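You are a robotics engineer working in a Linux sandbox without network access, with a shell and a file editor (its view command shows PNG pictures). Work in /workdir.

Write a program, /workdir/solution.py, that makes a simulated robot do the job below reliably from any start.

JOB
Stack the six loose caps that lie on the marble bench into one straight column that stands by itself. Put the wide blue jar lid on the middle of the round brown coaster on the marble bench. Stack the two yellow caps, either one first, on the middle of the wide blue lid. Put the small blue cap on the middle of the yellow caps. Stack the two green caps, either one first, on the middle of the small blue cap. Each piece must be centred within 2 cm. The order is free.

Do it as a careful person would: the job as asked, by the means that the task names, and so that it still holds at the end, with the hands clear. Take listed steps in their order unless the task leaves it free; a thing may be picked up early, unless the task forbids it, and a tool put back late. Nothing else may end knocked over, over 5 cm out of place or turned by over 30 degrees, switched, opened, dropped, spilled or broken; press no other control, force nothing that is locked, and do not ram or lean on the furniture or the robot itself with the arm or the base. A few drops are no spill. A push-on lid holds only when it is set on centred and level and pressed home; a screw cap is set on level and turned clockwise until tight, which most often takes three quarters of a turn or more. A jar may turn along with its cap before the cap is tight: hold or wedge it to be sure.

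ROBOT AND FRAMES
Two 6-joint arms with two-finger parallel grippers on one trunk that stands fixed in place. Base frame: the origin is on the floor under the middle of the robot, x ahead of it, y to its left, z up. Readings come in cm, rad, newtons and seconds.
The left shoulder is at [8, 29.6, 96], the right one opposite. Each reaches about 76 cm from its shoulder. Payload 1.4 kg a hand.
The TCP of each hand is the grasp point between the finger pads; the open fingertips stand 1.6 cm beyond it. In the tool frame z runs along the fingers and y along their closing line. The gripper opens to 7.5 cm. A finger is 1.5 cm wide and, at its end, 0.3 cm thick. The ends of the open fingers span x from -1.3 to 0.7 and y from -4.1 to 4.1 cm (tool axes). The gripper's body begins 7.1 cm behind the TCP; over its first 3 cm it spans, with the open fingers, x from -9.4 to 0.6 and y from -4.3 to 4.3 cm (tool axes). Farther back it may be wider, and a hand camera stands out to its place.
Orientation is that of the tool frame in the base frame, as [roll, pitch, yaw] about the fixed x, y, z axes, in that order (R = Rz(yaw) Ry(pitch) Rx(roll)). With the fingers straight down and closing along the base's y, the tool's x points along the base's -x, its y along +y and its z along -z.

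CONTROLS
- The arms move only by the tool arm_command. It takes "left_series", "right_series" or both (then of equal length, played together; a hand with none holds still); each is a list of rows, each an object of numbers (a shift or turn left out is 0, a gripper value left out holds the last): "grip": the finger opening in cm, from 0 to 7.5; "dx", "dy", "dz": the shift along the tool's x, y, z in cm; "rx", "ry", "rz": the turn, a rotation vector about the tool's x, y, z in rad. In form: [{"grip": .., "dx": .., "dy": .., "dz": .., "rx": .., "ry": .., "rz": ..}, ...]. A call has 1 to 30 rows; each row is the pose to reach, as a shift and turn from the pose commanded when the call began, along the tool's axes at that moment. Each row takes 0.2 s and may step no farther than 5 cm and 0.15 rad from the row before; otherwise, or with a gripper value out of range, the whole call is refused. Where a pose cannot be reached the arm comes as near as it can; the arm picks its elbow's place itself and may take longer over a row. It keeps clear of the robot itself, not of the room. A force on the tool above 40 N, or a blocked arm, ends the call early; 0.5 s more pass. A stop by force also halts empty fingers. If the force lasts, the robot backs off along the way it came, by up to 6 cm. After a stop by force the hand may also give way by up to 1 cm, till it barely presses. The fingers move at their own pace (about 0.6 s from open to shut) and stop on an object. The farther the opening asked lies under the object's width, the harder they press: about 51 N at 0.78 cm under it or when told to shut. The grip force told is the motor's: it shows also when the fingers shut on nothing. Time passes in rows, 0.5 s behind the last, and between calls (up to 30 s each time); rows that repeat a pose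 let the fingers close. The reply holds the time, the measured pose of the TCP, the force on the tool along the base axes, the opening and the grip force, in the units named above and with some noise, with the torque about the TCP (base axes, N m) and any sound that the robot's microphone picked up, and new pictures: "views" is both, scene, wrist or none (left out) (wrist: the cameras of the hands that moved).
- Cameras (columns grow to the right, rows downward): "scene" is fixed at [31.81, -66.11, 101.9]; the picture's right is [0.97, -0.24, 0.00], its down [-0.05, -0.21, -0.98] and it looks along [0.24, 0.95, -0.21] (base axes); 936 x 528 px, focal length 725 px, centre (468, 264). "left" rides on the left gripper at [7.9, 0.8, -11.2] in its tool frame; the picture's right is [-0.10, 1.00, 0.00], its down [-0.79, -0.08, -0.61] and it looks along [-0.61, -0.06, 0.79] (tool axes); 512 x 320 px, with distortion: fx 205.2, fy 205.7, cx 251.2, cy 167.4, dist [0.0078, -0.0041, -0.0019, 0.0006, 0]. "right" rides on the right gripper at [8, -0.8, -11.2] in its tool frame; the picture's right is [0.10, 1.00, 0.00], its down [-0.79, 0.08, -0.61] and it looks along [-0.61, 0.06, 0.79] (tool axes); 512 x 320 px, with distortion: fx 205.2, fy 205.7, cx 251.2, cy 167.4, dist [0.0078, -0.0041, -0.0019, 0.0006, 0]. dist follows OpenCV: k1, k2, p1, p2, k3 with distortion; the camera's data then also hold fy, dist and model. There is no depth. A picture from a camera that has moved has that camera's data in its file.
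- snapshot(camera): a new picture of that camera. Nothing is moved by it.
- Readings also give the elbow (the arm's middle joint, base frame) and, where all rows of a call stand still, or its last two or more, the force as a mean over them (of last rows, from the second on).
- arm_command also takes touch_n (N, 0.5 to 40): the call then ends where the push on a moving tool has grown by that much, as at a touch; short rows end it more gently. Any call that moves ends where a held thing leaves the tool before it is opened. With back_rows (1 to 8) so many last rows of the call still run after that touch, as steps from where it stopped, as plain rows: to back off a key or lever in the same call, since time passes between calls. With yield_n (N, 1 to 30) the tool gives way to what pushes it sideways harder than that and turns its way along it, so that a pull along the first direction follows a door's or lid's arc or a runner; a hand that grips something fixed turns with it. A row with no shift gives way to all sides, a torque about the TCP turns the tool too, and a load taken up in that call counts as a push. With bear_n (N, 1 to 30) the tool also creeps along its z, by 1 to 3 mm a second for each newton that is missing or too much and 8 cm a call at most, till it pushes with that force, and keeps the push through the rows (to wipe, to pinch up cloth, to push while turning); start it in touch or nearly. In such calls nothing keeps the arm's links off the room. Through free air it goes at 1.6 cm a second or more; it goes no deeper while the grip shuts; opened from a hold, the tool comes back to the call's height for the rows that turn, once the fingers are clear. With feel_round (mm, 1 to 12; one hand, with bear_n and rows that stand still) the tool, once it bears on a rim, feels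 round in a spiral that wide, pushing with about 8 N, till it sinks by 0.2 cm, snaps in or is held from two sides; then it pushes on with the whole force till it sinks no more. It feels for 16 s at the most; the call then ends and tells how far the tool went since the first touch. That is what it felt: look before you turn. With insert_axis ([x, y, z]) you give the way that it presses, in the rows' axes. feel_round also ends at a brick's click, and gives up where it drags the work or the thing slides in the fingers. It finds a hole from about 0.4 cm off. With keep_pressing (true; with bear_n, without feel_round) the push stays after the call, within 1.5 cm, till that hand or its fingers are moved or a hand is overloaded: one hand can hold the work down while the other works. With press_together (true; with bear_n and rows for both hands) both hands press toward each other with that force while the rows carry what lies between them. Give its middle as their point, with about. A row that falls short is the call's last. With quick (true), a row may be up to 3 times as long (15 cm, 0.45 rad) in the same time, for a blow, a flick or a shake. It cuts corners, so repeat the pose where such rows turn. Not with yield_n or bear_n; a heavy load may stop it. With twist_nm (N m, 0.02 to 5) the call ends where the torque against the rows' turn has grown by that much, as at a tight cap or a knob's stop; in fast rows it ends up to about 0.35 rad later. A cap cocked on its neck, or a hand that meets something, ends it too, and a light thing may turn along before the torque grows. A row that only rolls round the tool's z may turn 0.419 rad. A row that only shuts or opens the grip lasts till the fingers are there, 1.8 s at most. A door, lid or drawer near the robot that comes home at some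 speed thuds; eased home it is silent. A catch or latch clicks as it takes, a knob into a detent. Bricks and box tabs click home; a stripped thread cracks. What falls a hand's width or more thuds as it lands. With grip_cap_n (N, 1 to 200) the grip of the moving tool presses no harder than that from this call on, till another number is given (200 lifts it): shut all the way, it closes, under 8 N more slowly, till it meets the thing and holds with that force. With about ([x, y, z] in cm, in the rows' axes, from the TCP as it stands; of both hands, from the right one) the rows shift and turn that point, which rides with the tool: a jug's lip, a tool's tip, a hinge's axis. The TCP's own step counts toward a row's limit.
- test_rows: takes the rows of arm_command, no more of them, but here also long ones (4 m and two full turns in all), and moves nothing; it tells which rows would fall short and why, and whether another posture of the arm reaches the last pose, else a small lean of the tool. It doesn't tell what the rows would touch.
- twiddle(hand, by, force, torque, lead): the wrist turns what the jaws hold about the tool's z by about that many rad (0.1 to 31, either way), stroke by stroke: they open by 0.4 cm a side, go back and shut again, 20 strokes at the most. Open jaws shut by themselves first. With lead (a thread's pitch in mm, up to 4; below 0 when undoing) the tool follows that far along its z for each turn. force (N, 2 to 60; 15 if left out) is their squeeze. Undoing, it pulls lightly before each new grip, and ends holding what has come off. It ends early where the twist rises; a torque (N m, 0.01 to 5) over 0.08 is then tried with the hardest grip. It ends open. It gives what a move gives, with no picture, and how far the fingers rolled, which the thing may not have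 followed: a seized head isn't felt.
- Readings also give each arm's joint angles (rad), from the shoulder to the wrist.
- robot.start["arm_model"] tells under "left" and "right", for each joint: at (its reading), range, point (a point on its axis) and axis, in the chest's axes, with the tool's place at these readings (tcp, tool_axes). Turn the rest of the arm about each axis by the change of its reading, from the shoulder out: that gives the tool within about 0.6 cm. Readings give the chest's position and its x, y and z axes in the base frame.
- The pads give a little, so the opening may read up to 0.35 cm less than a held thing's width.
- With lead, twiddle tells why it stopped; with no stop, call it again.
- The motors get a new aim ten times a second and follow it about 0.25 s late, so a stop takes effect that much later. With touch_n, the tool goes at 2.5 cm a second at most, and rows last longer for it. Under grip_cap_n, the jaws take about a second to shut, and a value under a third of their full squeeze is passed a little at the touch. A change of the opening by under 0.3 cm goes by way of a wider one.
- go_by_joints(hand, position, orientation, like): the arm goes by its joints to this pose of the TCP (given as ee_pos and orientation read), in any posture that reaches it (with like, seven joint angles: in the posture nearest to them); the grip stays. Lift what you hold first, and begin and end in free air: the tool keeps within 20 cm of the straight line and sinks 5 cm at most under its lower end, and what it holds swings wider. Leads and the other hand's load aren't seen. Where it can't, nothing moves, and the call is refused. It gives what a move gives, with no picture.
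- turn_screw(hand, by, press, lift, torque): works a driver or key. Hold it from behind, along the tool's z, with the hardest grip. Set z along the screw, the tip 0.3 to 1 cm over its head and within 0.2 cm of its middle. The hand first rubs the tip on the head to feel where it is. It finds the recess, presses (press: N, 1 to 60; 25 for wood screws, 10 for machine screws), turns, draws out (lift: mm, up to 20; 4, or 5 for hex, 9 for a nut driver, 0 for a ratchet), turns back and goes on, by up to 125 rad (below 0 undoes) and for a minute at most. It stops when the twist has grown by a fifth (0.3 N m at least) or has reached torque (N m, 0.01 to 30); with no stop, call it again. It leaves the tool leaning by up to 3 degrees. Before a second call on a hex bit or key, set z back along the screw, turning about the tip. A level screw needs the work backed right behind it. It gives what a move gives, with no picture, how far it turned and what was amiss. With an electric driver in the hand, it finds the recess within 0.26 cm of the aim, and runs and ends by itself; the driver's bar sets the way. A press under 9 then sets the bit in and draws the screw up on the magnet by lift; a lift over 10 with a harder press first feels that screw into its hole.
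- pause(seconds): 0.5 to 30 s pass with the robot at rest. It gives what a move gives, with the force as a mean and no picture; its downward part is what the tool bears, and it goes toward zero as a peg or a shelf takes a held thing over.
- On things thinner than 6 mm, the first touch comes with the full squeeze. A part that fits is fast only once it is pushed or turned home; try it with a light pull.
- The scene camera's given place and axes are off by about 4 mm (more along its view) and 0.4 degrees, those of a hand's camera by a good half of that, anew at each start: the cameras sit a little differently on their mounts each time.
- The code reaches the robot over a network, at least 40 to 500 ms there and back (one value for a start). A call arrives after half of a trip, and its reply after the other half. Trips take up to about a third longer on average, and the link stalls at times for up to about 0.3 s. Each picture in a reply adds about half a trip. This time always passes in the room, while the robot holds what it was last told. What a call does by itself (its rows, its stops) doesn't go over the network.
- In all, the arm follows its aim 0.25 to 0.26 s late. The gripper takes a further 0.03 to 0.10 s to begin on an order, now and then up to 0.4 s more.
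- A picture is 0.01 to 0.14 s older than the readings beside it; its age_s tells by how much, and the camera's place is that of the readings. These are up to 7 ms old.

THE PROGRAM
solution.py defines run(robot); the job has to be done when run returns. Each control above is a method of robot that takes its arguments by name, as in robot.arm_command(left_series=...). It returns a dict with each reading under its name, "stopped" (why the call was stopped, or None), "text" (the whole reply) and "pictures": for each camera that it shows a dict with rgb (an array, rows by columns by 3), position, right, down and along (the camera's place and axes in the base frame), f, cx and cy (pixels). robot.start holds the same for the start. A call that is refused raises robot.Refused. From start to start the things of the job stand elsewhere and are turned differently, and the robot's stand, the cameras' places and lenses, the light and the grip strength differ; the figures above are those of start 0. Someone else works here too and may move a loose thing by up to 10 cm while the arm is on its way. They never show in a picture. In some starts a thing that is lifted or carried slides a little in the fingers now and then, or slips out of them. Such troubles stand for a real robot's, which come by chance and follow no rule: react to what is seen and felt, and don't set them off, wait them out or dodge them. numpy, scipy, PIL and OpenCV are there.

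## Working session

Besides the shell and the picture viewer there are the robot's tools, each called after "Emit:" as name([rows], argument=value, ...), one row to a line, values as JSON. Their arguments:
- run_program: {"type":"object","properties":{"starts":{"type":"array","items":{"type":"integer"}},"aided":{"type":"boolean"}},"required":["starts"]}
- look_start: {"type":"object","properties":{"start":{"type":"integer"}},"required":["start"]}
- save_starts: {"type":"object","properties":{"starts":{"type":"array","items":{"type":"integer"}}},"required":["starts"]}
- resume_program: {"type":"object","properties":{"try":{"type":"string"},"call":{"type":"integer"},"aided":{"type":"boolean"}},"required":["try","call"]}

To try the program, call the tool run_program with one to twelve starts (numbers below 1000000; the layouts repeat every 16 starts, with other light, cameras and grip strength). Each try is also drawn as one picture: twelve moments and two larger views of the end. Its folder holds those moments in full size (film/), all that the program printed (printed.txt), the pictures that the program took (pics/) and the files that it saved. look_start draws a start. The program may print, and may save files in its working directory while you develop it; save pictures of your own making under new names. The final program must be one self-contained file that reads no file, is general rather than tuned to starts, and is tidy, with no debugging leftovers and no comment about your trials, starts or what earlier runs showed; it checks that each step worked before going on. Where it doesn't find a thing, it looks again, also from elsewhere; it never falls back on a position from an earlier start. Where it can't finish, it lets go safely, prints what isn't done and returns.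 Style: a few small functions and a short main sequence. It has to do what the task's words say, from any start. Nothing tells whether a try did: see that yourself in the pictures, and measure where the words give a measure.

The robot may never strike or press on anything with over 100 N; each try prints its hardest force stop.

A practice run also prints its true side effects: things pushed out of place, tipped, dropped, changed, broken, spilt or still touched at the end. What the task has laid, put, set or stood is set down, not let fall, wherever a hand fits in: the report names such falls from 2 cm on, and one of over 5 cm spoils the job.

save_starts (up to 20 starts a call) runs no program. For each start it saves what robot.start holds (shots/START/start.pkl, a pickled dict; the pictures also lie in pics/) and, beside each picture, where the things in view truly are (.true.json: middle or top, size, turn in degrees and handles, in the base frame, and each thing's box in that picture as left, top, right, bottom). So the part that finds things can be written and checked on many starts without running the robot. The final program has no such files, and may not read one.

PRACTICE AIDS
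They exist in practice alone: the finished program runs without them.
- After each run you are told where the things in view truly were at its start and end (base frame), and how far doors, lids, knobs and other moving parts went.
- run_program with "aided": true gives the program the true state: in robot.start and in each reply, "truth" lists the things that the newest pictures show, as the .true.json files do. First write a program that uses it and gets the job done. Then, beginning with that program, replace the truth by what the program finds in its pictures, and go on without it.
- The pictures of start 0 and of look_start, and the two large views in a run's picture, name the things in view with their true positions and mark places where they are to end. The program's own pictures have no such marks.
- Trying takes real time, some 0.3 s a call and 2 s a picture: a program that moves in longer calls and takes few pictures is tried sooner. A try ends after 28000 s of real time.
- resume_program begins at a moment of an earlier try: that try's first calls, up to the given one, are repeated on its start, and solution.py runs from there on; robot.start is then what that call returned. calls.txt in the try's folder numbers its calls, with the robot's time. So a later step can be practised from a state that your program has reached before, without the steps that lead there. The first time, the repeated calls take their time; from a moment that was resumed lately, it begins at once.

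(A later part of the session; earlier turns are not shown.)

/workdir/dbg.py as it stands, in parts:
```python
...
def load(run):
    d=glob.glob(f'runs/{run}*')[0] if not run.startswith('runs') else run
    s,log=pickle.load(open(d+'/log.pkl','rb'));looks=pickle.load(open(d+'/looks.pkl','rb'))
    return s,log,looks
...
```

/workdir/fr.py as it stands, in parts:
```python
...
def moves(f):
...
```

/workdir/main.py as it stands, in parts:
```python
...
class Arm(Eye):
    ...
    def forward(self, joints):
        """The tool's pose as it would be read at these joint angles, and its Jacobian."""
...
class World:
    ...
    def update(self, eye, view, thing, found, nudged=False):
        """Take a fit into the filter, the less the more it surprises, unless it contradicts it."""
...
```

```bash
cd /workdir && ls; ls runs | tail -30; cat ed.py; cat tr.py; cat mv.py; cat fr.py; cat t7.py; cat t17.py
```

```text
arm.py
dbg.py
dev.py
ed.py
err.pkl
ex4.py
ex5.py
ex6.py
exp_head.py
fr.py
kin.py
lib_tmp.py
main.py
main_v1.py
main_v2.py
mv.py
pics
pnp.py
rdbg.py
replay.py
runs
shape.pkl
shots
solution.py
start0
stats.py
stats2.py
t1.py
t10.py
t11.py
t12.py
t13.py
t14.py
t15.py
t16.py
t17.py
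t2.py
t3.py
t4.py
t5.py
t6.py
t7.py
t8.py
t9.py
tip.py
tools.py
tr.py
v
vis.py
002_start0
003_start11
003_start14
003_start4
004_start8
005_start8
006_start8
007_start8
008_start8
009_start0
009_start8
010_start1
010_start2
010_start3
010_start5
010_start6
010_start7
011_start10
011_start11
011_start12
011_start13
011_start14
011_start15
011_start16
011_start23
011_start4
011_start9
class Ed:
    def __init__(s,f='main.py'): s.f=f;s.s=open(f).read()
    def rep(s,a,b):
        assert s.s.count(a)==1,(s.s.count(a),a)
        s.s=s.s.replace(a,b)
    def span(s,start,end,new):
        i=s.s.index(start);j=s.s.index(end,i) if end else len(s.s)
        s.s=s.s[:i]+new+s.s[j:]
    def save(s): open(s.f,'w').write(s.s)
"""tr.py RUN : how the things truly moved"""
import sys
from dbg import *
s,log,looks=load(sys.argv[1])
a,b=(int(x) for x in sys.argv[2:4]) if len(sys.argv)>3 else (0,9999)
if len(sys.argv)==3: print(s['truth'][0])
prev={}
def key(t): return (t['name'],round(max(t['size']),1), t.get('id'))
P=[np.array(t['centre']) for t in s['truth'] if t['name'] in('lid','coaster')]
N='L C Y1 Y2 B G1 G2'.split();T=[0]*7
size=[max(t['size']) for t in s['truth'] if t['name'] in('lid','coaster')]
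for n,(name,k,r) in enumerate(log,1):
    tr=[t for t in r.get('truth',[]) if t['name'] in('lid','coaster')]
    used=set();out=[]
    pairs=sorted((np.linalg.norm(P[i]-t['centre'])+(100 if abs(max(t['size'])-size[i])>.3 else 0),i,j) for i in range(7) for j,t in enumerate(tr))
    ui=set()
    for d,i,j in pairs:
        if i in ui or j in used: continue
        ui.add(i);used.add(j);t=tr[j]
        if d>.12 or abs(t['tilt']-T[i])>2:
            out.append(f"{N[i]}{np.array(t['centre'])} t{t['tilt']}");P[i]=np.array(t['centre']);T[i]=t['tilt']
    if out and a<=n<=b: print(n,k.get('camera'),' '.join(out))
import fr,sys,pickle,numpy as np,glob
np.set_printoptions(precision=2,suppress=True,linewidth=200,formatter={'float':lambda x:'%6.0f'%x})
d=glob.glob('runs/'+sys.argv[1])[0];a,b=map(int,sys.argv[2:4]);s,log=pickle.load(open(d+'/log.pkl','rb'))
for m in fr.moves(d+'/log.pkl'):
    if a<=m['i']<=b:
        r=log[m['i']-1][2];h=m['h'];extra=[l for l in r['text'].split('\n') if not l.startswith(('left','right','chest','time','truth','stops'))]
        print('%3d'%m['i'],len(m['path']),'q',m['q'][:4]*1e3,'lead',(m['a']-m['q'])*1e3,'F',m['f'],r[h+'_ee_pos'],r['time_s'],extra[:2])
import pickle,types,sys
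from main import *
np.set_printoptions(precision=1,suppress=True,linewidth=220,formatter={'float':lambda x:'%6.1f'%x})
def moves(f):
    s,log=pickle.load(open(f,'rb'));w=World(types.SimpleNamespace(start=s));A={a.name:a for a in w.arms}
    cmd={n:a.reading for n,a in A.items()};aim={n:a.joints for n,a in A.items()};out=[]
    for i,(n,k,r) in enumerate(log,1):
        if n=='go_by_joints':
            a=A[k['hand']];cmd[a.name]=frame(Rotation.from_euler('xyz',k['orientation']).as_matrix(),k['position']);a.read(r);aim[a.name]=a.inverse(cmd[a.name],a.joints,0)[0]
        if n=='arm_command':
            h='left' if 'left_series' in k else 'right';a=A[h];rows=k[h+'_series'];q0=a.joints;a0=aim[h];path=[];q=a0
            for row in rows:
                v=np.array([row.get(c,0) for c in('dx','dy','dz','rx','ry','rz')]);P=cmd[h]@frame(turn(v[3:]),v[:3]);q=a.inverse(P,q,0)[0];path.append(q)
            cmd[h]=P;aim[h]=q;a.read(r)
            out.append(dict(i=i,h=h,q0=q0,a0=a0,path=np.array(path),q=a.joints,a=q,grip='grip' in rows[0],stopped=r['stopped'],arm=a,f=r[h+'_ft_force']))
    return out
if __name__=='__main__':
  for m in moves(sys.argv[1])[int(sys.argv[2]):int(sys.argv[3])]:
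    print('%3d'%m['i'],m['h'][0],'%2d'%len(m['path']),'da',(m['a']-m['a0'])[:4]*1e3,'dq',(m['q']-m['q0'])[:4]*1e3,'lead',(m['a']-m['q'])*1e3,'G' if m['grip'] else '')
import pickle,types,json,sys,time
from main import *
np.set_printoptions(precision=2,suppress=True,linewidth=200)
for i in map(int,sys.argv[1:]):
    s=pickle.load(open(f'shots/{i}/start.pkl','rb'));w=World(types.SimpleNamespace(start=s));T=[t['centre'] for t in json.load(open(f'shots/{i}/pics/000_scene.true.json'))['things'][:7]]
    o=[]
    for eye in [w.scene]+w.arms:
        w.take_in(eye,s);o.append(''.join('X' if t.seen else '!' if not t.present else '.' if t.seen is None else '-' for t in w.things)+' %.2f'%max(min(apart(t.centre,np.array(c)) for c in T) for t in w.standing()))
    t0=time.time();P=[]
    w.ground=[t.centre for t in w.standing()]
    if w.missing(): print(i,o);continue
    for t in w.things[1:]:
        c=w.column();place=column_place(w,c)
        p=plan_move(w,t,t.centre,place)
        P.append(p and p[0].name[0]+str(round(np.degrees(np.arccos(-p[1][2,2])))));w.put(t,place,.1,.1)
    print(i,o,P,'in %.1f'%apart(w.things[0].centre,w.things[1].centre),round(time.time()-t0,1))
from dbg import *
for run in('011_start16','009_start0','011_start14','010_start1','011_start12','010_start6'):
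    s,log,looks=load(run);w,_=world_at(s,looks[6]);c=w.things[0].centre
    a=min(w.arms,key=lambda a:apart(a.pivots[0],c))
    if run=='011_start16':
        for t in range(48,62,2):
            print(t,[round(clearance([grasp_pose(k,np.array([55,10,72+k.height/2]),leaning(0,np.radians(t)))],a.bulk(),[]),2) for k in(GREEN,YELLOW,LID)],end=' ')
        print()
    out=[]
    for z,k in((73.9,LID),(75.85,YELLOW),(80.75,GREEN)):
        for inward in(0,1):
            p=np.r_[c[:2],z]+inward*unit((a.pivots[0]-c)*[1,1,0])
            out.append(np.array([a.inverse(a.reading_for(grasp_pose(k,p,leaning(a.heading(p),np.radians(t)))),a.zero)[0][2] for t in(52,55,58,61)]))
    print(run,a.name,c[:2],np.round(np.degrees(w.state[a.slot][:3]),1),*out)
```

```bash
cd /workdir && cat runs/011_start9/trace.txt | cut -c1-170 | tail -120
```

```text
  look#148 right CL...GG [37.66 -8.95 77.51]   
    mv#149 miss [-1. -0.  2.] q3 2.31
  look#150 right CL...G. [38.68 -8.2  75.42]   
    mv#151 miss [-1. -0.  1.] q3 2.27
  look#152 right .L...G. [39.51 -7.57 73.71]   
    grip#153 0.0 -> 2.64
  look#155 right CL...^. [39.85 -7.26 76.05] load [0.49 0.   0.99] pitch 37 w 2.64 est-true [-0.08 -0.34  0.07] tilt 0 
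SET #155 [60.69 -0.12 80.74] tilt 37 swing 0
  look#157 scene CL.YB^G    
  look#158 right CL.Y.^G [58.44 -0.85 85.63] load [0.46 0.01 1.04] pitch 37 w 2.64 est-true [-0.04 -0.22  0.02] tilt 0 
    mv#159 miss [-0. -1. -0.] q3 0.91
  look#160 right CL.Y.^G [59.39 -0.71 84.16] load [0.53 0.   0.95] pitch 37 w 2.64 est-true [-0.17 -0.23  0.08] tilt 0 
    mv#161 miss [ 1. -1.  0.] q3 0.83
  look#162 right CL.YB^G [59.99 -0.39 83.  ] load [ 0.47 -0.    1.02] pitch 37 w 2.64 est-true [-0.1  -0.17  0.1 ] tilt 0 
    mv#163 miss [-2. -2. -2.] q3 0.78
    mv#164 miss [ 2. -0.  6.] q3 0.84
    mv#165 miss [-3. -3. -5.] q3 0.78
    mv#166 miss [ 4.  2. 10.] q3 0.87
    mv#167 miss [-2. -1. -7.] q3 0.78
    mv#168 miss [ 2. -1.  3.] q3 0.80
    grip#169 5.0 -> 5.04
  look#172 scene CLYYB.G    found B[57.47  5.34 72.65] found G[54.56 12.12 72.55]
  look#173 right CLYYBGG [57.54 -1.72 86.46]   found G[55.68  7.8  72.55]
MISHAP 173 the small blue cap is not where it was
RECOVER 173
    grip#174 5.4 -> 5.43
  look#177 right CLYYBGG [56.24 -2.5  88.84]   
  look#178 scene CLYYBGG    
MAP 4 C[60.54 -0.13 72.3 ] L[60.33 -0.18 73.88] Y[60.55 -0.23 77.13] Y[60.43 -0.32 75.88] B[57.51  5.26 72.65] G[55.68  7.74 72.55] G[54.67 12.38 72.55]
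PICK #178 t=219.7 small blue cap [57.51  5.26 72.65] left tilt 34 swing -12
    grip#182 5.5 -> 5.46
  look#183 scene CLYYBGG    
  look#184 left CLYYBGG [55.6   7.27 77.43]   
    mv#185 miss [-0.  1.  1.] q3 1.36
  look#186 left CLYYBGG [56.39  5.51 75.83]   
    mv#187 miss [-1. -1. -1.] q3 1.28
  look#188 left C.YYBGG [57.23  4.97 74.04]   
    grip#189 0.0 -> 3.06
  look#191 left CL..^GG [57.37  4.9  76.07] load [0.49 0.11 1.36] pitch 34 w 3.06 est-true [ 0.42 -0.13 -0.33] tilt 166 
SET #191 [60.37 -0.32 78.41] tilt 34 swing 0
  look#194 scene CLYY^GG    
  look#195 left CLYY^.. [58.34  0.84 83.41] load [0.6  0.01 0.58] pitch 34 w 3.06 est-true [-0.09  0.14  0.2 ] tilt 165 
    mv#196 miss [-1.  2. -0.] q3 0.79
  look#197 left CLYY^.. [59.59  0.02 81.92] load [0.8  0.03 0.31] pitch 34 w 3.06 est-true [-0.22  0.28  0.31] tilt 165 
    mv#198 miss [-2.  1. -1.] q3 0.67
  look#199 left CLYY^.. [60.39 -0.42 80.88] load [0.88 0.03 0.24] pitch 34 w 3.06 est-true [-0.32  0.29  0.39] tilt 165 
    mv#200 miss [-1.  2. -0.] q3 0.55
    grip#201 5.5 -> 5.46
  look#204 scene CL.YBGG    
  look#205 left CL.YB.. [58.09  0.86 84.62]   
MAP 4 C[60.49 -0.09 72.28] L[60.15 -0.24 73.87] Y[60.36 -0.29 77.11] Y[60.26 -0.37 75.88] B[60.91 -0.78 78.42] G[55.45  7.55 72.56] G[54.52 12.13 72.56]
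PICK #205 t=254.5 small blue cap [60.91 -0.78 78.42] left tilt 37 swing 0
    grip#207 5.5 -> 5.46
  look#208 scene CL.YBGG    
  look#209 left CL.YB.. [58.28  0.7  82.96]   
    mv#210 miss [-1.  1. -1.] q3 0.93
  look#211 left CL.YB.. [59.68 -0.09 82.01]   
    mv#212 miss [-1. -2.  1.] q3 0.84
  look#213 left CLyYB.. [60.49 -0.54 79.75]   
    grip#214 0.0 -> 3.03
  look#216 left CLYY^.. [60.38 -0.55 81.61] load [0.34 0.   1.47] pitch 37 w 3.03 est-true [ 0.11 -0.04  0.04] tilt 180 
SET #216 [60.25 -0.3  78.41] tilt 37 swing 0
  look#218 scene CLYY^GG    
  look#219 left CLYY^.. [57.57  0.99 83.16] load [0.32 0.   1.49] pitch 37 w 3.03 est-true [ 0.11 -0.02 -0.03] tilt 179 
    mv#220 miss [-1.  1. -2.] q3 1.04
  look#221 left CLYY^.. [58.81  0.46 82.24] load [0.32 0.01 1.5 ] pitch 37 w 3.03 est-true [ 0.19 -0.05 -0.14] tilt 179 
    mv#222 miss [ 2. -0.  0.] q3 1.00
  look#223 left CL.Y^.. [59.03  0.31 80.78] load [0.34 0.   1.48] pitch 37 w 3.03 est-true [ 0.17 -0.09 -0.  ] tilt 179 
    mv#224 miss [-1.  1. -2.] q3 0.96
    mv#225 miss [-1.  1. -1.] q3 0.95
    grip#226 5.5 -> 5.43
  look#229 scene CL.YBGG    
  look#230 left CL.YB.. [56.8   1.57 84.51]   
MAP 5 C[60.49 -0.08 72.28] L[60.16 -0.25 73.87] Y[60.38 -0.32 77.11] Y[60.26 -0.39 75.89] B[60.29 -0.36 78.41] G[55.43  7.54 72.56] G[54.51 12.11 72.57]
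PICK #230 t=278.0 green cap [55.43  7.54 72.56] left tilt 37 swing -0
    grip#232 5.0 -> 5.04
  look#233 scene CL.YBGG    
  look#234 left CL...GG [52.73  8.9  77.45]   
    mv#235 miss [-0.  2. -1.] q3 1.66
  look#236 left CL...GG [54.05  8.28 75.82]   
    mv#237 miss [-1. -1. -1.] q3 1.60
  look#238 left CL...GG [54.96  7.88 74.07]   
    grip#239 0.0 -> 2.61
  look#241 left CL.Y.^G [55.34  7.6  76.27] load [0.65 0.01 1.63] pitch 37 w 2.61 est-true [ 0.18  0.01 -0.02] tilt 179 
SET #241 [60.27 -0.34 79.62] tilt 37 swing 0
  look#244 scene CL.YB^G    
  look#245 left CL.YB^. [58.27  0.89 84.98] load [0.62 0.01 1.68] pitch 37 w 2.61 est-true [ 0.24 -0.06 -0.03] tilt 179 
    mv#246 miss [-1.  1.  1.] q3 1.03
  look#247 left CL.YB^. [58.87  0.49 83.3 ] load [0.59 0.   1.72] pitch 37 w 2.61 est-true [ 0.28 -0.09 -0.13] tilt 179 
    mv#248 miss [-1. -2. -0.] q3 0.99
  look#249 left CL.YB^. [59.33  0.26 82.37] load [0.77 0.02 1.49] pitch 37 w 2.61 est-true [ 0.1   0.03 -0.08] tilt 179 
    mv#250 miss [-2.  0. -0.] q3 0.91
    grip#251 5.0 -> 5.01
  look#254 scene CL.YBGG    
  look#255 left CL.Y.G. [57.28  1.41 85.85]   
MAP 6 C[60.5  -0.11 72.28] L[60.24 -0.27 73.86] Y[60.42 -0.36 77.11] Y[60.34 -0.39 75.89] B[60.27 -0.38 78.43] G[60.2  -0.17 79.62] G[54.56 12.02 72.56]
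PICK #255 t=303.5 green cap [54.56 12.02 72.56] left tilt 37 swing 0
    grip#257 5.0 -> 5.01
  look#258 scene CL.YBGG    
  look#259 left CL....G [51.92 12.99 77.35]   
    mv#260 miss [-1.  0.  0.] q3 1.80
  look#261 left CL....G [53.07 12.58 75.75]   
    mv#262 miss [-2.  1.  0.] q3 1.75
  look#263 left CL....G [54.21 12.17 74.03]   
    grip#264 0.0 -> 2.58
  look#266 left CL.YBG^ [54.74 12.03 76.28] load [0.6  0.01 1.51] pitch 37 w 2.58 est-true [ 0.26 -0.02  0.02] tilt 180 
SET #266 [60.27 -0.35 80.73] tilt 37 swing 0
  look#269 scene CL.YBG^    
  look#270 left CL.Y.G^ [58.16  1.06 86.3 ] load [0.53 0.01 1.63] pitch 37 w 2.58 est-true [ 0.37 -0.12 -0.11] tilt 180 
    mv#271 miss [ 0. -1. -0.] q3 1.05
  look#272 left CL.Y.G^ [58.7   0.69 84.41] load [ 0.5  -0.    1.67] pitch 37 w 2.58 est-true [ 0.43 -0.21 -0.12] tilt 180 
    mv#273 miss [-0.  1. -1.] q3 1.00
  look#274 left CL.Y.G^ [59.33  0.18 83.54] load [ 0.48 -0.01  1.7 ] pitch 37 w 2.58 est-true [ 0.5  -0.16 -0.1 ] tilt 180 
    mv#275 miss [-1.  0. -1.] q3 0.96
    grip#276 5.0 -> 4.98
  look#279 scene CL.YBGG    
  look#280 left CL.Y.GG [57.08  1.56 87.11]   
MAP 7 C[60.65 -0.13 72.27] L[60.29 -0.29 73.86] Y[60.49 -0.37 77.11] Y[60.43 -0.41 75.89] B[60.23 -0.43 78.44] G[60.16 -0.26 79.63] G[59.87 -0.23 80.71]
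  look#283 scene CL.YBGG    
END 336.8 cpu 10
```

```bash
cd /workdir && cat > t18.py <<'E'
import fr,glob,pickle,numpy as np
D=[]
for d in sorted(glob.glob('runs/01[01]_*')):
    for m in fr.moves(d+'/log.pkl'):
        a=m.pop('arm');P,J=a.forward(m['q']);m.update(run=d[5:],P=P,J=J,sh=a.pivots[0]);D.append(m)
pickle.dump(D,open('mv.pkl','wb'))
E
python t18.py; cat > t19.py <<'E'
import pickle,numpy as np
np.set_printoptions(precision=1,suppress=True,linewidth=220,formatter={'float':lambda x:'%6.1f'%x})
D=pickle.load(open('mv.pkl','rb'))
runs=sorted({m['run'] for m in D})
for j in range(4):
  print('joint',j+1)
  for r in runs:
    o=[]
    for h in('left','right'):
      for sg in(1,-1):
        L=[(m['a']-m['q'])[j]*1e3 for m in D if m['run']==r and m['h']==h and not m['grip'] and not m['stopped'] and sg*(m['q']-m['q0'])[j]>.012 and len(m['path'])<6]
        o.append('%6.1f %4.1f (%2d)'%(np.median(L),np.std(L),len(L)) if L else ' '*16)
    print('%-12s'%r,' | '.join(o))
E
python t19.py
```

```text
joint 1
010_start1                    |                  |    1.1  0.0 ( 1) |                 
010_start2                    |                  |                  |                 
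010_start3                    |                  |                  |                 
010_start5                    |                  |                  |                 
010_start6      7.8  0.0 ( 1) |                  |                  |                 
010_start7                    |   -6.1  0.0 ( 1) |                  |                 
011_start10                   |                  |    1.8  0.0 ( 1) |                 
011_start11                   |                  |                  |                 
011_start12                   |                  |                  |                 
011_start13                   |                  |                  |                 
011_start14    -0.8  0.0 ( 1) |                  |    1.6  0.0 ( 1) |                 
011_start15                   |                  |                  |                 
011_start16     3.0  0.0 ( 1) |   -3.4  0.0 ( 1) |    4.0  0.0 ( 1) |                 
011_start23                   |                  |                  |                 
011_start4                    |                  |                  |                 
011_start9      2.5  0.7 ( 3) |                  |                  |                 
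joint 2
010_start1     11.4  4.5 (31) |  -16.9  4.3 (20) |   13.2  1.5 ( 5) |  -23.4  1.8 ( 4)
010_start2     15.5  3.1 (32) |  -16.5  4.4 (20) |                  |                 
010_start3     14.2  1.9 ( 5) |  -14.2  1.8 ( 3) |   13.4  2.9 (25) |  -16.3  4.5 (16)
010_start5     10.4  4.1 ( 5) |  -17.8  2.4 ( 3) |   14.1  2.4 (25) |  -15.4  3.3 (16)
010_start6     12.5  6.4 ( 5) |  -17.3  2.1 ( 3) |   14.2  4.3 (25) |  -14.5  4.3 (18)
010_start7     16.9  2.8 ( 6) |  -13.6  6.3 ( 5) |   19.2 17.7 (65) |  -14.0 17.7 (53)
011_start10    11.7  0.6 ( 5) |  -14.6  1.5 ( 3) |   12.9  3.8 (25) |  -16.9  3.1 (15)
011_start11    15.0  0.9 ( 5) |  -18.3  1.0 ( 3) |   12.0  4.4 (25) |  -12.4  3.5 (15)
011_start12    13.1  6.1 (31) |  -13.7  5.5 (19) |                  |                 
011_start13    14.8  3.7 (25) |  -12.8  5.3 (15) |   12.9  1.0 ( 5) |  -16.3  2.6 ( 4)
011_start14    20.6  2.8 ( 5) |  -15.1  2.9 ( 4) |   15.5  3.4 (30) |  -15.8  3.4 (19)
011_start15    10.9  4.3 (10) |  -15.6  3.2 ( 6) |   13.2  3.6 (20) |  -16.1  3.9 (12)
011_start16    17.2 13.2 (77) |  -16.6  6.5 (54) |   12.3  2.5 ( 5) |  -19.2  2.2 ( 4)
011_start23                   |                  |   14.0  3.7 (33) |  -16.5  2.8 (20)
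011_start4     16.2  9.4 (40) |  -16.5  4.4 (30) |                  |                 
011_start9     12.7  5.4 (32) |  -18.0  5.3 (23) |   12.7  5.6 (24) |  -15.9  5.1 (17)
joint 3
010_start1      6.7 11.1 (17) |   -6.9  8.4 (31) |   18.4  6.5 ( 3) |   -6.9  4.5 ( 5)
010_start2      8.5 11.3 (16) |  -11.2  5.6 (31) |                  |                 
010_start3      7.9  1.5 ( 2) |  -14.4  2.0 ( 5) |    6.3  7.2 (10) |  -10.4  7.5 (29)
010_start5     11.9  0.2 ( 2) |   -3.8  6.4 ( 5) |    9.6  8.4 (10) |  -11.2  4.9 (25)
010_start6      5.4  4.8 ( 3) |  -10.0 11.3 ( 5) |    2.1  7.9 (15) |  -12.6  8.3 (25)
010_start7     -5.5  5.2 ( 4) |  -16.9  8.4 ( 7) |    7.8  8.0 (50) |   -4.9 10.2 (65)
011_start10     4.8  2.8 ( 2) |   -5.8  2.1 ( 5) |   10.1  6.7 (10) |   -9.8  6.8 (29)
011_start11     9.6  1.0 ( 2) |  -13.6  1.4 ( 5) |    1.5  5.2 (10) |   -8.1  9.3 (28)
011_start12     4.3  8.6 (20) |   -9.6 11.7 (31) |                  |                 
011_start13     8.9 11.8 (10) |   -9.1  7.8 (29) |    4.9  6.4 ( 2) |   -9.8  3.2 ( 5)
011_start14     1.8  2.6 ( 3) |  -18.6  9.9 ( 6) |    3.5  6.6 (18) |  -12.5  7.0 (30)
011_start15     5.0  6.9 ( 4) |   -9.7  7.8 (12) |    8.4  9.0 ( 8) |  -10.0  5.9 (24)
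011_start16    11.4 10.9 (57) |  -12.1 15.1 (76) |   12.9  8.2 ( 3) |   -2.2  5.6 ( 5)
011_start23                   |                  |    4.7  6.9 (18) |  -10.3  6.9 (32)
011_start4      6.4 10.1 (24) |  -14.0  9.8 (40) |                  |                 
011_start9      8.6 10.2 (14) |   -5.4  9.5 (39) |    2.5 10.8 (14) |   -6.2 10.6 (25)
joint 4
010_start1      7.7  7.6 (20) |   -8.3  8.1 (19) |    3.8  1.0 ( 3) |   -6.3 12.5 ( 3)
010_start2      7.5  5.8 (18) |   -6.6  6.3 (12) |                  |                 
010_start3      3.8  2.7 ( 2) |    2.3  3.1 ( 3) |    4.5  4.9 (17) |   -2.6  5.3 (11)
010_start5      4.8  3.3 ( 2) |   -8.2  1.7 ( 2) |    2.1  4.9 (15) |   -6.0  5.2 (12)
010_start6     20.5  6.6 ( 3) |   -2.1  4.8 ( 3) |   10.8  4.3 (11) |   -4.0  4.8 (13)
010_start7      5.2  5.2 ( 2) |    2.4  4.8 ( 4) |    7.4 40.0 (38) |    3.3 16.1 (29)
011_start10     7.2  4.5 ( 3) |   -5.7  4.2 ( 3) |    4.6  2.5 ( 9) |   -6.4  4.8 ( 8)
011_start11     7.8  3.0 ( 3) |    2.2  0.0 ( 1) |    5.0  5.1 (10) |   -3.4  4.8 (10)
011_start12     4.4  8.5 (25) |   -5.8  6.5 (20) |                  |                 
011_start13     1.2  5.9 (12) |   -5.8  8.6 (10) |    4.2  4.1 ( 3) |   -1.5  0.0 ( 1)
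011_start14     8.3  6.7 ( 3) |   -5.2  0.0 ( 1) |    7.6  5.2 (18) |   -9.1  3.2 (15)
011_start15     1.9  6.5 ( 6) |   -1.3  1.5 ( 4) |    2.8  4.8 ( 9) |   -2.4  2.6 ( 7)
011_start16    15.0 18.6 (55) |   -5.6 12.6 (42) |    5.0  3.8 ( 4) |   -8.9  0.0 ( 1)
011_start23                   |                  |    3.0  6.0 (20) |   -6.9  6.2 (15)
011_start4     10.4 14.3 (28) |   -9.7  7.9 (22) |                  |                 
011_start9      2.1  5.6 (22) |   -9.7  8.0 (15) |    0.2  4.9 ( 9) |   -2.9  5.6 (13)
```

```bash
cd /workdir && python fr.py runs/011_start9/log.pkl 0 200 | awk '$1>=140 && $1<=172'; python mv.py 011_start9 155 172; python tr.py 011_start9 150 175
```

```text
140 r  2 da [   0.0    0.0    0.0    0.0] dq [   0.0    2.0   -4.0    0.0] lead [   2.9    5.9    5.4   -2.7   -3.2   -3.6] G
141 r  3 da [   0.4 -116.9  112.8  -13.6] dq [   2.0  -93.0  114.0  -16.0] lead [   1.3  -18.0    4.2   -0.2   -1.3   -1.1] 
142 r  2 da [   2.2 -123.3  125.5   13.9] dq [   2.0 -125.0  129.0    5.0] lead [   1.4  -16.3    0.7    8.6    1.7    2.7] 
145 r 12 da [  99.1 -513.7 1306.8 -800.3] dq [  92.0 -517.0 1298.0 -782.0] lead [   8.5  -13.1    9.5   -9.7    4.2    4.2] 
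146 r  2 da [   0.0    0.0    0.0    0.0] dq [   2.0    0.0    0.0    0.0] lead [   6.5  -13.1    9.5   -9.7    4.2    4.2] G
149 r  3 da [  -0.9  127.5  -63.1  -54.2] dq [   2.0  108.0  -47.0  -61.0] lead [   3.7    6.5   -6.6   -2.9   -3.2    3.8] 
151 r  3 da [  -0.1   87.8  -45.3  -42.2] dq [   0.0   86.0  -44.0  -42.0] lead [   3.6    8.3   -7.9   -3.1   -3.4    1.3] 
153 r  2 da [   0.0    0.0    0.0    0.0] dq [   0.0    3.0   -3.0   -5.0] lead [   3.6    5.3   -4.9    1.9   -1.4    1.3] G
154 r  3 da [  -0.6  -98.6   -8.8   85.2] dq [   0.0  -78.0  -12.0   87.0] lead [   3.0  -15.3   -1.7    0.1    0.6    1.3] 
156 r 11 da [-104.7  467.1 -1288.0  848.9] dq [ -96.0  448.0 -1297.0  856.0] lead [  -5.7    3.8    7.3   -7.1    1.7    1.2] 
159 r  2 da [  -4.7   67.6  -67.2  -10.5] dq [  -6.0   56.0  -47.0  -16.0] lead [  -4.4   15.4  -12.8   -1.6   -4.1   -7.8] 
161 r  2 da [  -0.9   58.3  -69.8   22.8] dq [  -1.0   61.0  -75.0   21.0] lead [  -4.3   12.7   -7.6    0.3   -3.4   -8.9] 
163 r  2 da [  -0.4   39.9  -42.6   -8.1] dq [   0.0   44.0  -54.0   -2.0] lead [  -4.7    8.7    3.8   -5.9   -3.9   -6.9] 
164 r  2 da [   0.1  -73.6   72.8   -6.2] dq [   0.0  -39.0   61.0    0.0] lead [  -4.7  -25.9   15.6  -12.1   -3.9   -6.8] 
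165 r  1 da [  -0.1   73.6  -72.7    6.2] dq [   0.0   35.0  -63.0   -2.0] lead [  -4.7   12.6    5.8   -3.9   -3.9   -6.9] 
166 r  2 da [   0.1  -73.6   72.7   -6.2] dq [  -2.0  -45.0   98.0  -19.0] lead [  -2.7  -15.9  -19.4    8.9   -0.9   -1.8] 
167 r  2 da [   2.8   73.6  -72.8   17.2] dq [   0.0   38.0  -95.0   28.0] lead [   0.2   19.7    2.8   -1.9    3.1    1.1] 
168 r  1 da [   2.8    0.0   22.0  -11.0] dq [   3.0    4.0   25.0  -14.0] lead [   0.0   15.7   -0.2    1.1    0.1   -3.9] 
169 r  2 da [   0.0    0.0    0.0    0.0] dq [   0.0    0.0    7.0   -5.0] lead [   0.0   15.7   -7.2    6.1    0.1   -4.9] G
170 r  3 da [   3.1 -125.2  122.0  -20.4] dq [   2.0  -93.0  101.0   -7.0] lead [   1.1  -16.5   13.8   -7.2   -0.0   -1.3] 
171 r  2 da [   2.4 -122.6  110.8   23.7] dq [   0.0 -124.0  119.0   10.0] lead [   3.6  -15.1    5.6    6.5    3.3    3.4] 
156 11 q [   517    979    953    552] lead [    -6      4      7     -7      2      1] F [-12.0, -6.6, -0.1] [58.42, -0.49, 86.0] 199.8 []
159 2 q [   511   1035    906    536] lead [    -4     15    -13     -2     -4     -8] F [-13.1, -7.1, 0.2] [59.4, -0.36, 84.54] 201.9 []
161 2 q [   510   1096    831    557] lead [    -4     13     -8      0     -3     -9] F [-8.9, -3.4, 0.5] [60.0, -0.07, 83.4] 203.5 []
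163 2 q [   510   1140    777    555] lead [    -5      9      4     -6     -4     -7] F [-9.5, -4.8, -1.0] [60.74, 0.29, 82.8] 205.2 []
164 2 q [   510   1101    838    555] lead [    -5    -26     16    -12     -4     -7] F [8.9, 5.7, -1.7] [59.87, -0.24, 82.87] 206.3 []
165 1 q [   510   1136    775    553] lead [    -5     13      6     -4     -4     -7] F [-11.9, -6.2, 1.6] [60.87, 0.33, 83.16] 207.3 []
166 2 q [   508   1091    873    534] lead [    -3    -16    -19      9     -1     -2] F [-2.0, -0.6, -3.0] [59.62, -0.37, 82.52] 208.6 []
167 2 q [   508   1129    778    562] lead [     0     20      3     -2      3      1] F [-4.6, -3.8, 1.4] [60.69, 0.21, 83.24] 209.7 []
168 1 q [   511   1133    803    548] lead [     0     16     -0      1      0     -4] F [4.0, 1.8, 1.3] [60.35, 0.16, 82.34] 210.7 []
169 2 q [   511   1133    810    543] lead [     0     16     -7      6      0     -5] F [2.8, 1.4, 1.1] [60.3, 0.13, 82.14] 212.1 []
170 3 q [   513   1040    911    536] lead [     1    -17     14     -7     -0     -1] F [10.6, 5.2, -0.2] [59.18, -0.37, 84.08] 213.4 []
171 2 q [   513    916   1030    546] lead [     4    -15      6      6      3      3] F [8.8, 4.2, 0.0] [57.5, -1.34, 86.88] 214.6 []
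154 None G1[40.1 -6.8 74.9] t0
156 None G1[58.7 -0.5 84.5] t0
159 None G1[59.6 -0.4 83. ] t0
161 None G1[60.3 -0.1 81.8] t0
163 None G1[61.   0.2 81.2] t0
164 None G1[60.1 -0.3 81.1] t1
165 None G1[61.2  0.3 81.6] t1
166 None L[60.2 -0.3 73.9] t0 B[60.4 -0.2 78.4] t0 G2[60.5 -0.1 79.6] t0 Y1[60.3 -0.4 75.8] t0 Y2[60.4 -0.3 77.1] t0 G1[59.8 -0.4 80.8] t1
167 None G1[61.   0.1 81.7] t0
168 None G1[60.7 -0.1 80.7] t1
169 None B[60.1  0.4 78.4] t13 G2[60.1  0.8 79.5] t13 G1[60.2  0.9 80.6] t13
170 None B[57.2  4.6 73.5] t170 G2[55.8  7.  72.8] t171 G1[54.4 11.7 72.7] t172
171 None G1[54.5 12.  72.5] t180 B[57.1  4.8 73. ] t166 G2[55.5  7.4 72.5] t180
```

```bash
cd /workdir && python - <<'E'
import pickle,numpy as np
np.set_printoptions(precision=3,suppress=True,linewidth=200)
s,log=pickle.load(open('runs/011_start9/log.pkl','rb'))
print(s['arm_model']['right'])
print(log[162][2]['text'][:1500])
print(log[162][1])
E
```

```text
{'at': [0.35936, 0.35186, 0.0, 1.55683, 1.23028, 1.56416, 0.35901], 'range': [[-2.58309, 3.01942], [-1.53589, 2.05949], [0.0, 0.0], [0.03491, 3.05433], [-1.53589, 1.53589], [0.03491, 3.10669], [-2.05949, 2.05949]], 'point': [[6.0, -30.0, -4.09], [7.87, -29.29, 0.0], [7.87, -29.29, 0.0], [16.39, -26.1, 24.78], [39.89, -17.27, 22.32], [43.61, -15.87, 14.93], [39.91, -17.24, 11.39]], 'axis': [[0.0, 0.0, 1.0], [-0.3516, 0.9361, 0.0], [0.0, 0.0, 0.0], [-0.3516, 0.9361, 0.0], [-0.3516, 0.9361, 0.0], [-0.9361, -0.3516, -0.0027], [0.0002, 0.0072, -1.0]], 'slides': [False, False, False, False, False, False, False], 'tcp': [35.51, -17.14, -1.71], 'tool_axes': [[-1.0, -0.0003, -0.0002], [-0.0003, 1.0, 0.0072], [0.0002, 0.0072, -1.0]]}
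time_s: 205.2
left_ee_pos: [33.49, 36.39, 101.45]
left_orientation: [-3.108, 0.398, -2.91]
left_ft_force: [-0.6, -0.7, 0.2]
left_torque: [0.02, 0.01, 0.01]
left_grip_width: 5.46
left_finger_force: 0.0
left_joint angles: [-0.25, -0.154, 0.0, 1.836, 1.061, 1.532, -0.016]
left_elbow: [3.98, 29.49, 122.11]
right_ee_pos: [60.74, 0.29, 82.8]
right_orientation: [-3.14, 0.672, -2.665]
right_ft_force: [-9.5, -4.8, -1.0]
right_torque: [0.03, -0.04, -0.01]
right_grip_width: 2.64
right_finger_force: 17.0
right_joint angles: [0.51, 1.14, 0.0, 0.777, 0.555, 1.593, 0.026]
right_elbow: [28.7, -17.32, 106.99]
right joints allow a turn about the tool's z of: [2.094, -2.094]
chest position: [0.02, 0.0, 96.01]
chest axes: [[1.0, 0.0, 0.0], [0.0, 1.0, 0.0], [0.0, 0.0, 1.0]]
{'right_series': [{'dx': -0.1279733459258716, 'dy': -0.02863477507745196, 'dz': 0.5694597627373886, 'rx': 0.005410714154956011, 'ry': -0.00876110119876298, 'rz': 0.0019099153823640576}, {'dx': -0.08743729696293687, 'dy': 0.003359847623572848, 'dz': 1.0285223406411526, 'rx': -0.00048215248131188695, 'ry': -0.010800221334132592, 'rz': 0.0005339280888904114}]}
```

```bash
cd /workdir && for f in ex4.py ex5.py ex6.py; do echo "== $f"; cat $f | head -50; done; ls runs; for d in runs/00[4-8]_*; do echo $d; head -c 600 $d/printed.txt; done
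```

```text
== ex4.py

import pickle
def run(robot):
    log=[]
    class L:
        start=robot.start
        def __getattr__(s,n):
            def c(**k):
                r=getattr(robot,n)(**k);log.append((n,k,r));return r
            return c
    R=L();w=World(R);a=w.arms[0]
    for arm in w.arms: park(w,arm)
    P=np.array([52.5,-3,82.0]);A=leaning(a.heading(P),np.radians(24))
    a.move(frame(A,P))
    for _ in range(6): a.send([{'dx':0.0}])
    for _ in range(3): a.send([{'dx':0.0}]*4)
    for _ in range(2): a.read(R.pause(seconds=1))
    def plain(d,n,rep):
        aimed=a.forward(a.aim)[0];v=np.array(d)@aimed[:3,:3]
        a.aim=a.inverse(shifted(aimed,np.array(d)),a.aim,0)[0]
        a.send([dict(dx=v[0]*s,dy=v[1]*s,dz=v[2]*s) for s in list(np.arange(1,n+1)/n)+[1.0]*rep])
    h=unit(A[:,2]*[1,1,0])
    for rep in (0,1,4):
        for k in range(3):
            plain(-2*h,4,rep);a.send([{'dx':0.0}]);plain(2*h,4,rep);a.send([{'dx':0.0}])
    for k in range(12): plain(-0.1*h,1,0)
    for k in range(12): plain(-0.1*UP,1,0)
    pickle.dump((robot.start,log),open('log.pkl','wb'))
== ex5.py

import pickle
np.set_printoptions(precision=1,suppress=True,linewidth=220,formatter={'float':lambda x:'%6.1f'%x})
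def run(robot):
    log=[];out=[]
    class L:
        start=robot.start
        def __getattr__(s,n):
            def c(**k):
                r=getattr(robot,n)(**k);log.append((n,k,r));return r
            return c
    R=L();w=World(R);a=w.arms[0]
    for arm in w.arms: park(w,arm)
    P=np.array([52.5,-3,82.0]);A=leaning(a.heading(P),np.radians(24))
    a.move(frame(A,P))
    def goj(q,tag=''):
        like=np.zeros(7);like[a.used]=q;p=a.forward(q)[0];q0=a.joints;a0=a.aim;t0=log[-1][2]['time_s']
        try: r=R.go_by_joints(hand='left',position=p[:3,3].tolist(),orientation=Rotation.from_matrix(p[:3,:3]).as_euler('xyz').tolist(),like=like.tolist())
        except robot.Refused as e: out.append('REFUSED %s'%e);return
        a.read(r);a.aim=q
        out.append(f"{tag} dt {r['time_s']-t0:.1f} da {(q-a0)[:4]*1e3} dq {(a.joints-q0)[:4]*1e3} lead {(q-a.joints)*1e3} {r['stopped']}")
    def plain(d): goj(a.inverse(shifted(a.forward(a.aim)[0],np.array(d)),a.aim,0)[0])
    h=unit(A[:,2]*[1,1,0])
    for k in range(5): plain(-2*h);plain(2*h)
    for k in range(6): plain(-0.1*h)
    for k in range(6): plain(0.1*h)
    def comp(pose):
        q=a.inverse(pose,a.joints,0)[0];lead=a.aim-a.joints;d=q-a.joints
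        goj(q+np.where(abs(d)>0.0015,np.sign(d)*JOINT_PLAY,np.clip(lead,-JOINT_PLAY,JOINT_PLAY)))
        out[-1]+=f' miss {gap(a.reading,pose)[:3]*10}'
    rng=np.random.default_rng(0)
    for k in range(4):
        for z in (82,80,79,78.5): comp(frame(A,np.r_[P[:2]+rng.normal(0,.2,2),z]))
    for z in (77,76,75.2): comp(frame(A,np.r_[P[:2],z]))
    comp(frame(A,np.r_[P[:2],80]))
    open('trace.txt','w').write('\n'.join(out))
    pickle.dump((robot.start,log),open('log.pkl','wb'))
== ex6.py

import pickle
np.set_printoptions(precision=1,suppress=True,linewidth=220,formatter={'float':lambda x:'%6.1f'%x})
def run(robot):
    log=[];out=[]
    class L:
        start=robot.start
        def __getattr__(s,n):
            def c(**k):
                r=getattr(robot,n)(**k);log.append((n,k,r));return r
            return c
    R=L();w=World(R);a=w.arms[0]
    for arm in w.arms: park(w,arm)
    rng=np.random.default_rng(0)
    for P,tilt in (([52.5,-3,80.0],24),([40,4,78.],22),([66,5,79.],52),([56,0,79.],40)):
        P=np.array(P);A=leaning(a.heading(P),np.radians(tilt));h=unit(A[:,2]*[1,1,0])
        for slope in (0.0,0.7):
          M=[]
          for k in range(4):
            back=UP-slope*h;Q=P.copy()
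            a.move(frame(A,Q+4.5*back));m=[]
            for z in (2.2,0.8,0):
                Q[:2]+=rng.normal(0,.12,2);T=frame(A,Q+z*back);a.move(T,stride=0.9);e=a.miss(T)*10;m+=[e@h,e@np.cross(UP,h),e[2]]
            r0=a.reading;a.grip(5.5+k%2);e=gap(r0,a.reading)[:3]*10;m+=[e@h,e@np.cross(UP,h),e[2]]
            M.append(m)
          out.append(f'tilt {tilt} slope {slope} q3 {a.joints[2]:.2f} play {a.play[0]*1e3} {a.play[1]*1e3}\n{np.array(M)}')
    open('trace.txt','w').write('\n'.join(out))
    pickle.dump((robot.start,log),open('log.pkl','wb'))
002_start0
003_start11
003_start14
003_start4
004_start8
005_start8
006_start8
007_start8
008_start8
009_start0
009_start8
010_start1
010_start2
010_start3
010_start5
010_start6
010_start7
011_start10
011_start11
011_start12
011_start13
011_start14
011_start15
011_start16
011_start23
011_start4
011_start9
runs/004_start8
Traceback (most recent call last):
  File "solution.py", line 847, in run
    try: _run(Logger(robot))
         ~~~~^^^^^^^^^^^^^^^
  File "solution.py", line 787, in run
    calibrate(world, arm)
    ~~~~~~~~~^^^^^^^^^^^^
  File "solution.py", line 822, in g
    try: r = f(*a, **k)
             ~^^^^^^^^^
  File "solution.py", line 661, in calibrate
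    outline = partial(fingertips, reply[f"{arm.name}_grip_width"])
                                  ~~~~~^^^^^^^^^^^^^^^^^^^^^^^^^^
KeyError: 'left_grip_width'

runs/005_start8
the yellow cap is not where it was; looking again
the small blue cap is not where it was; looking again
the small blue cap is not where it was; looking again
the small blue cap is not where it was; looking again
the small blue cap is not where it was; looking again
the small blue cap is not where it was; looking again
the small blue cap is not where it was; looking again
Not done.
runs/006_start8
runs/007_start8
runs/008_start8
```

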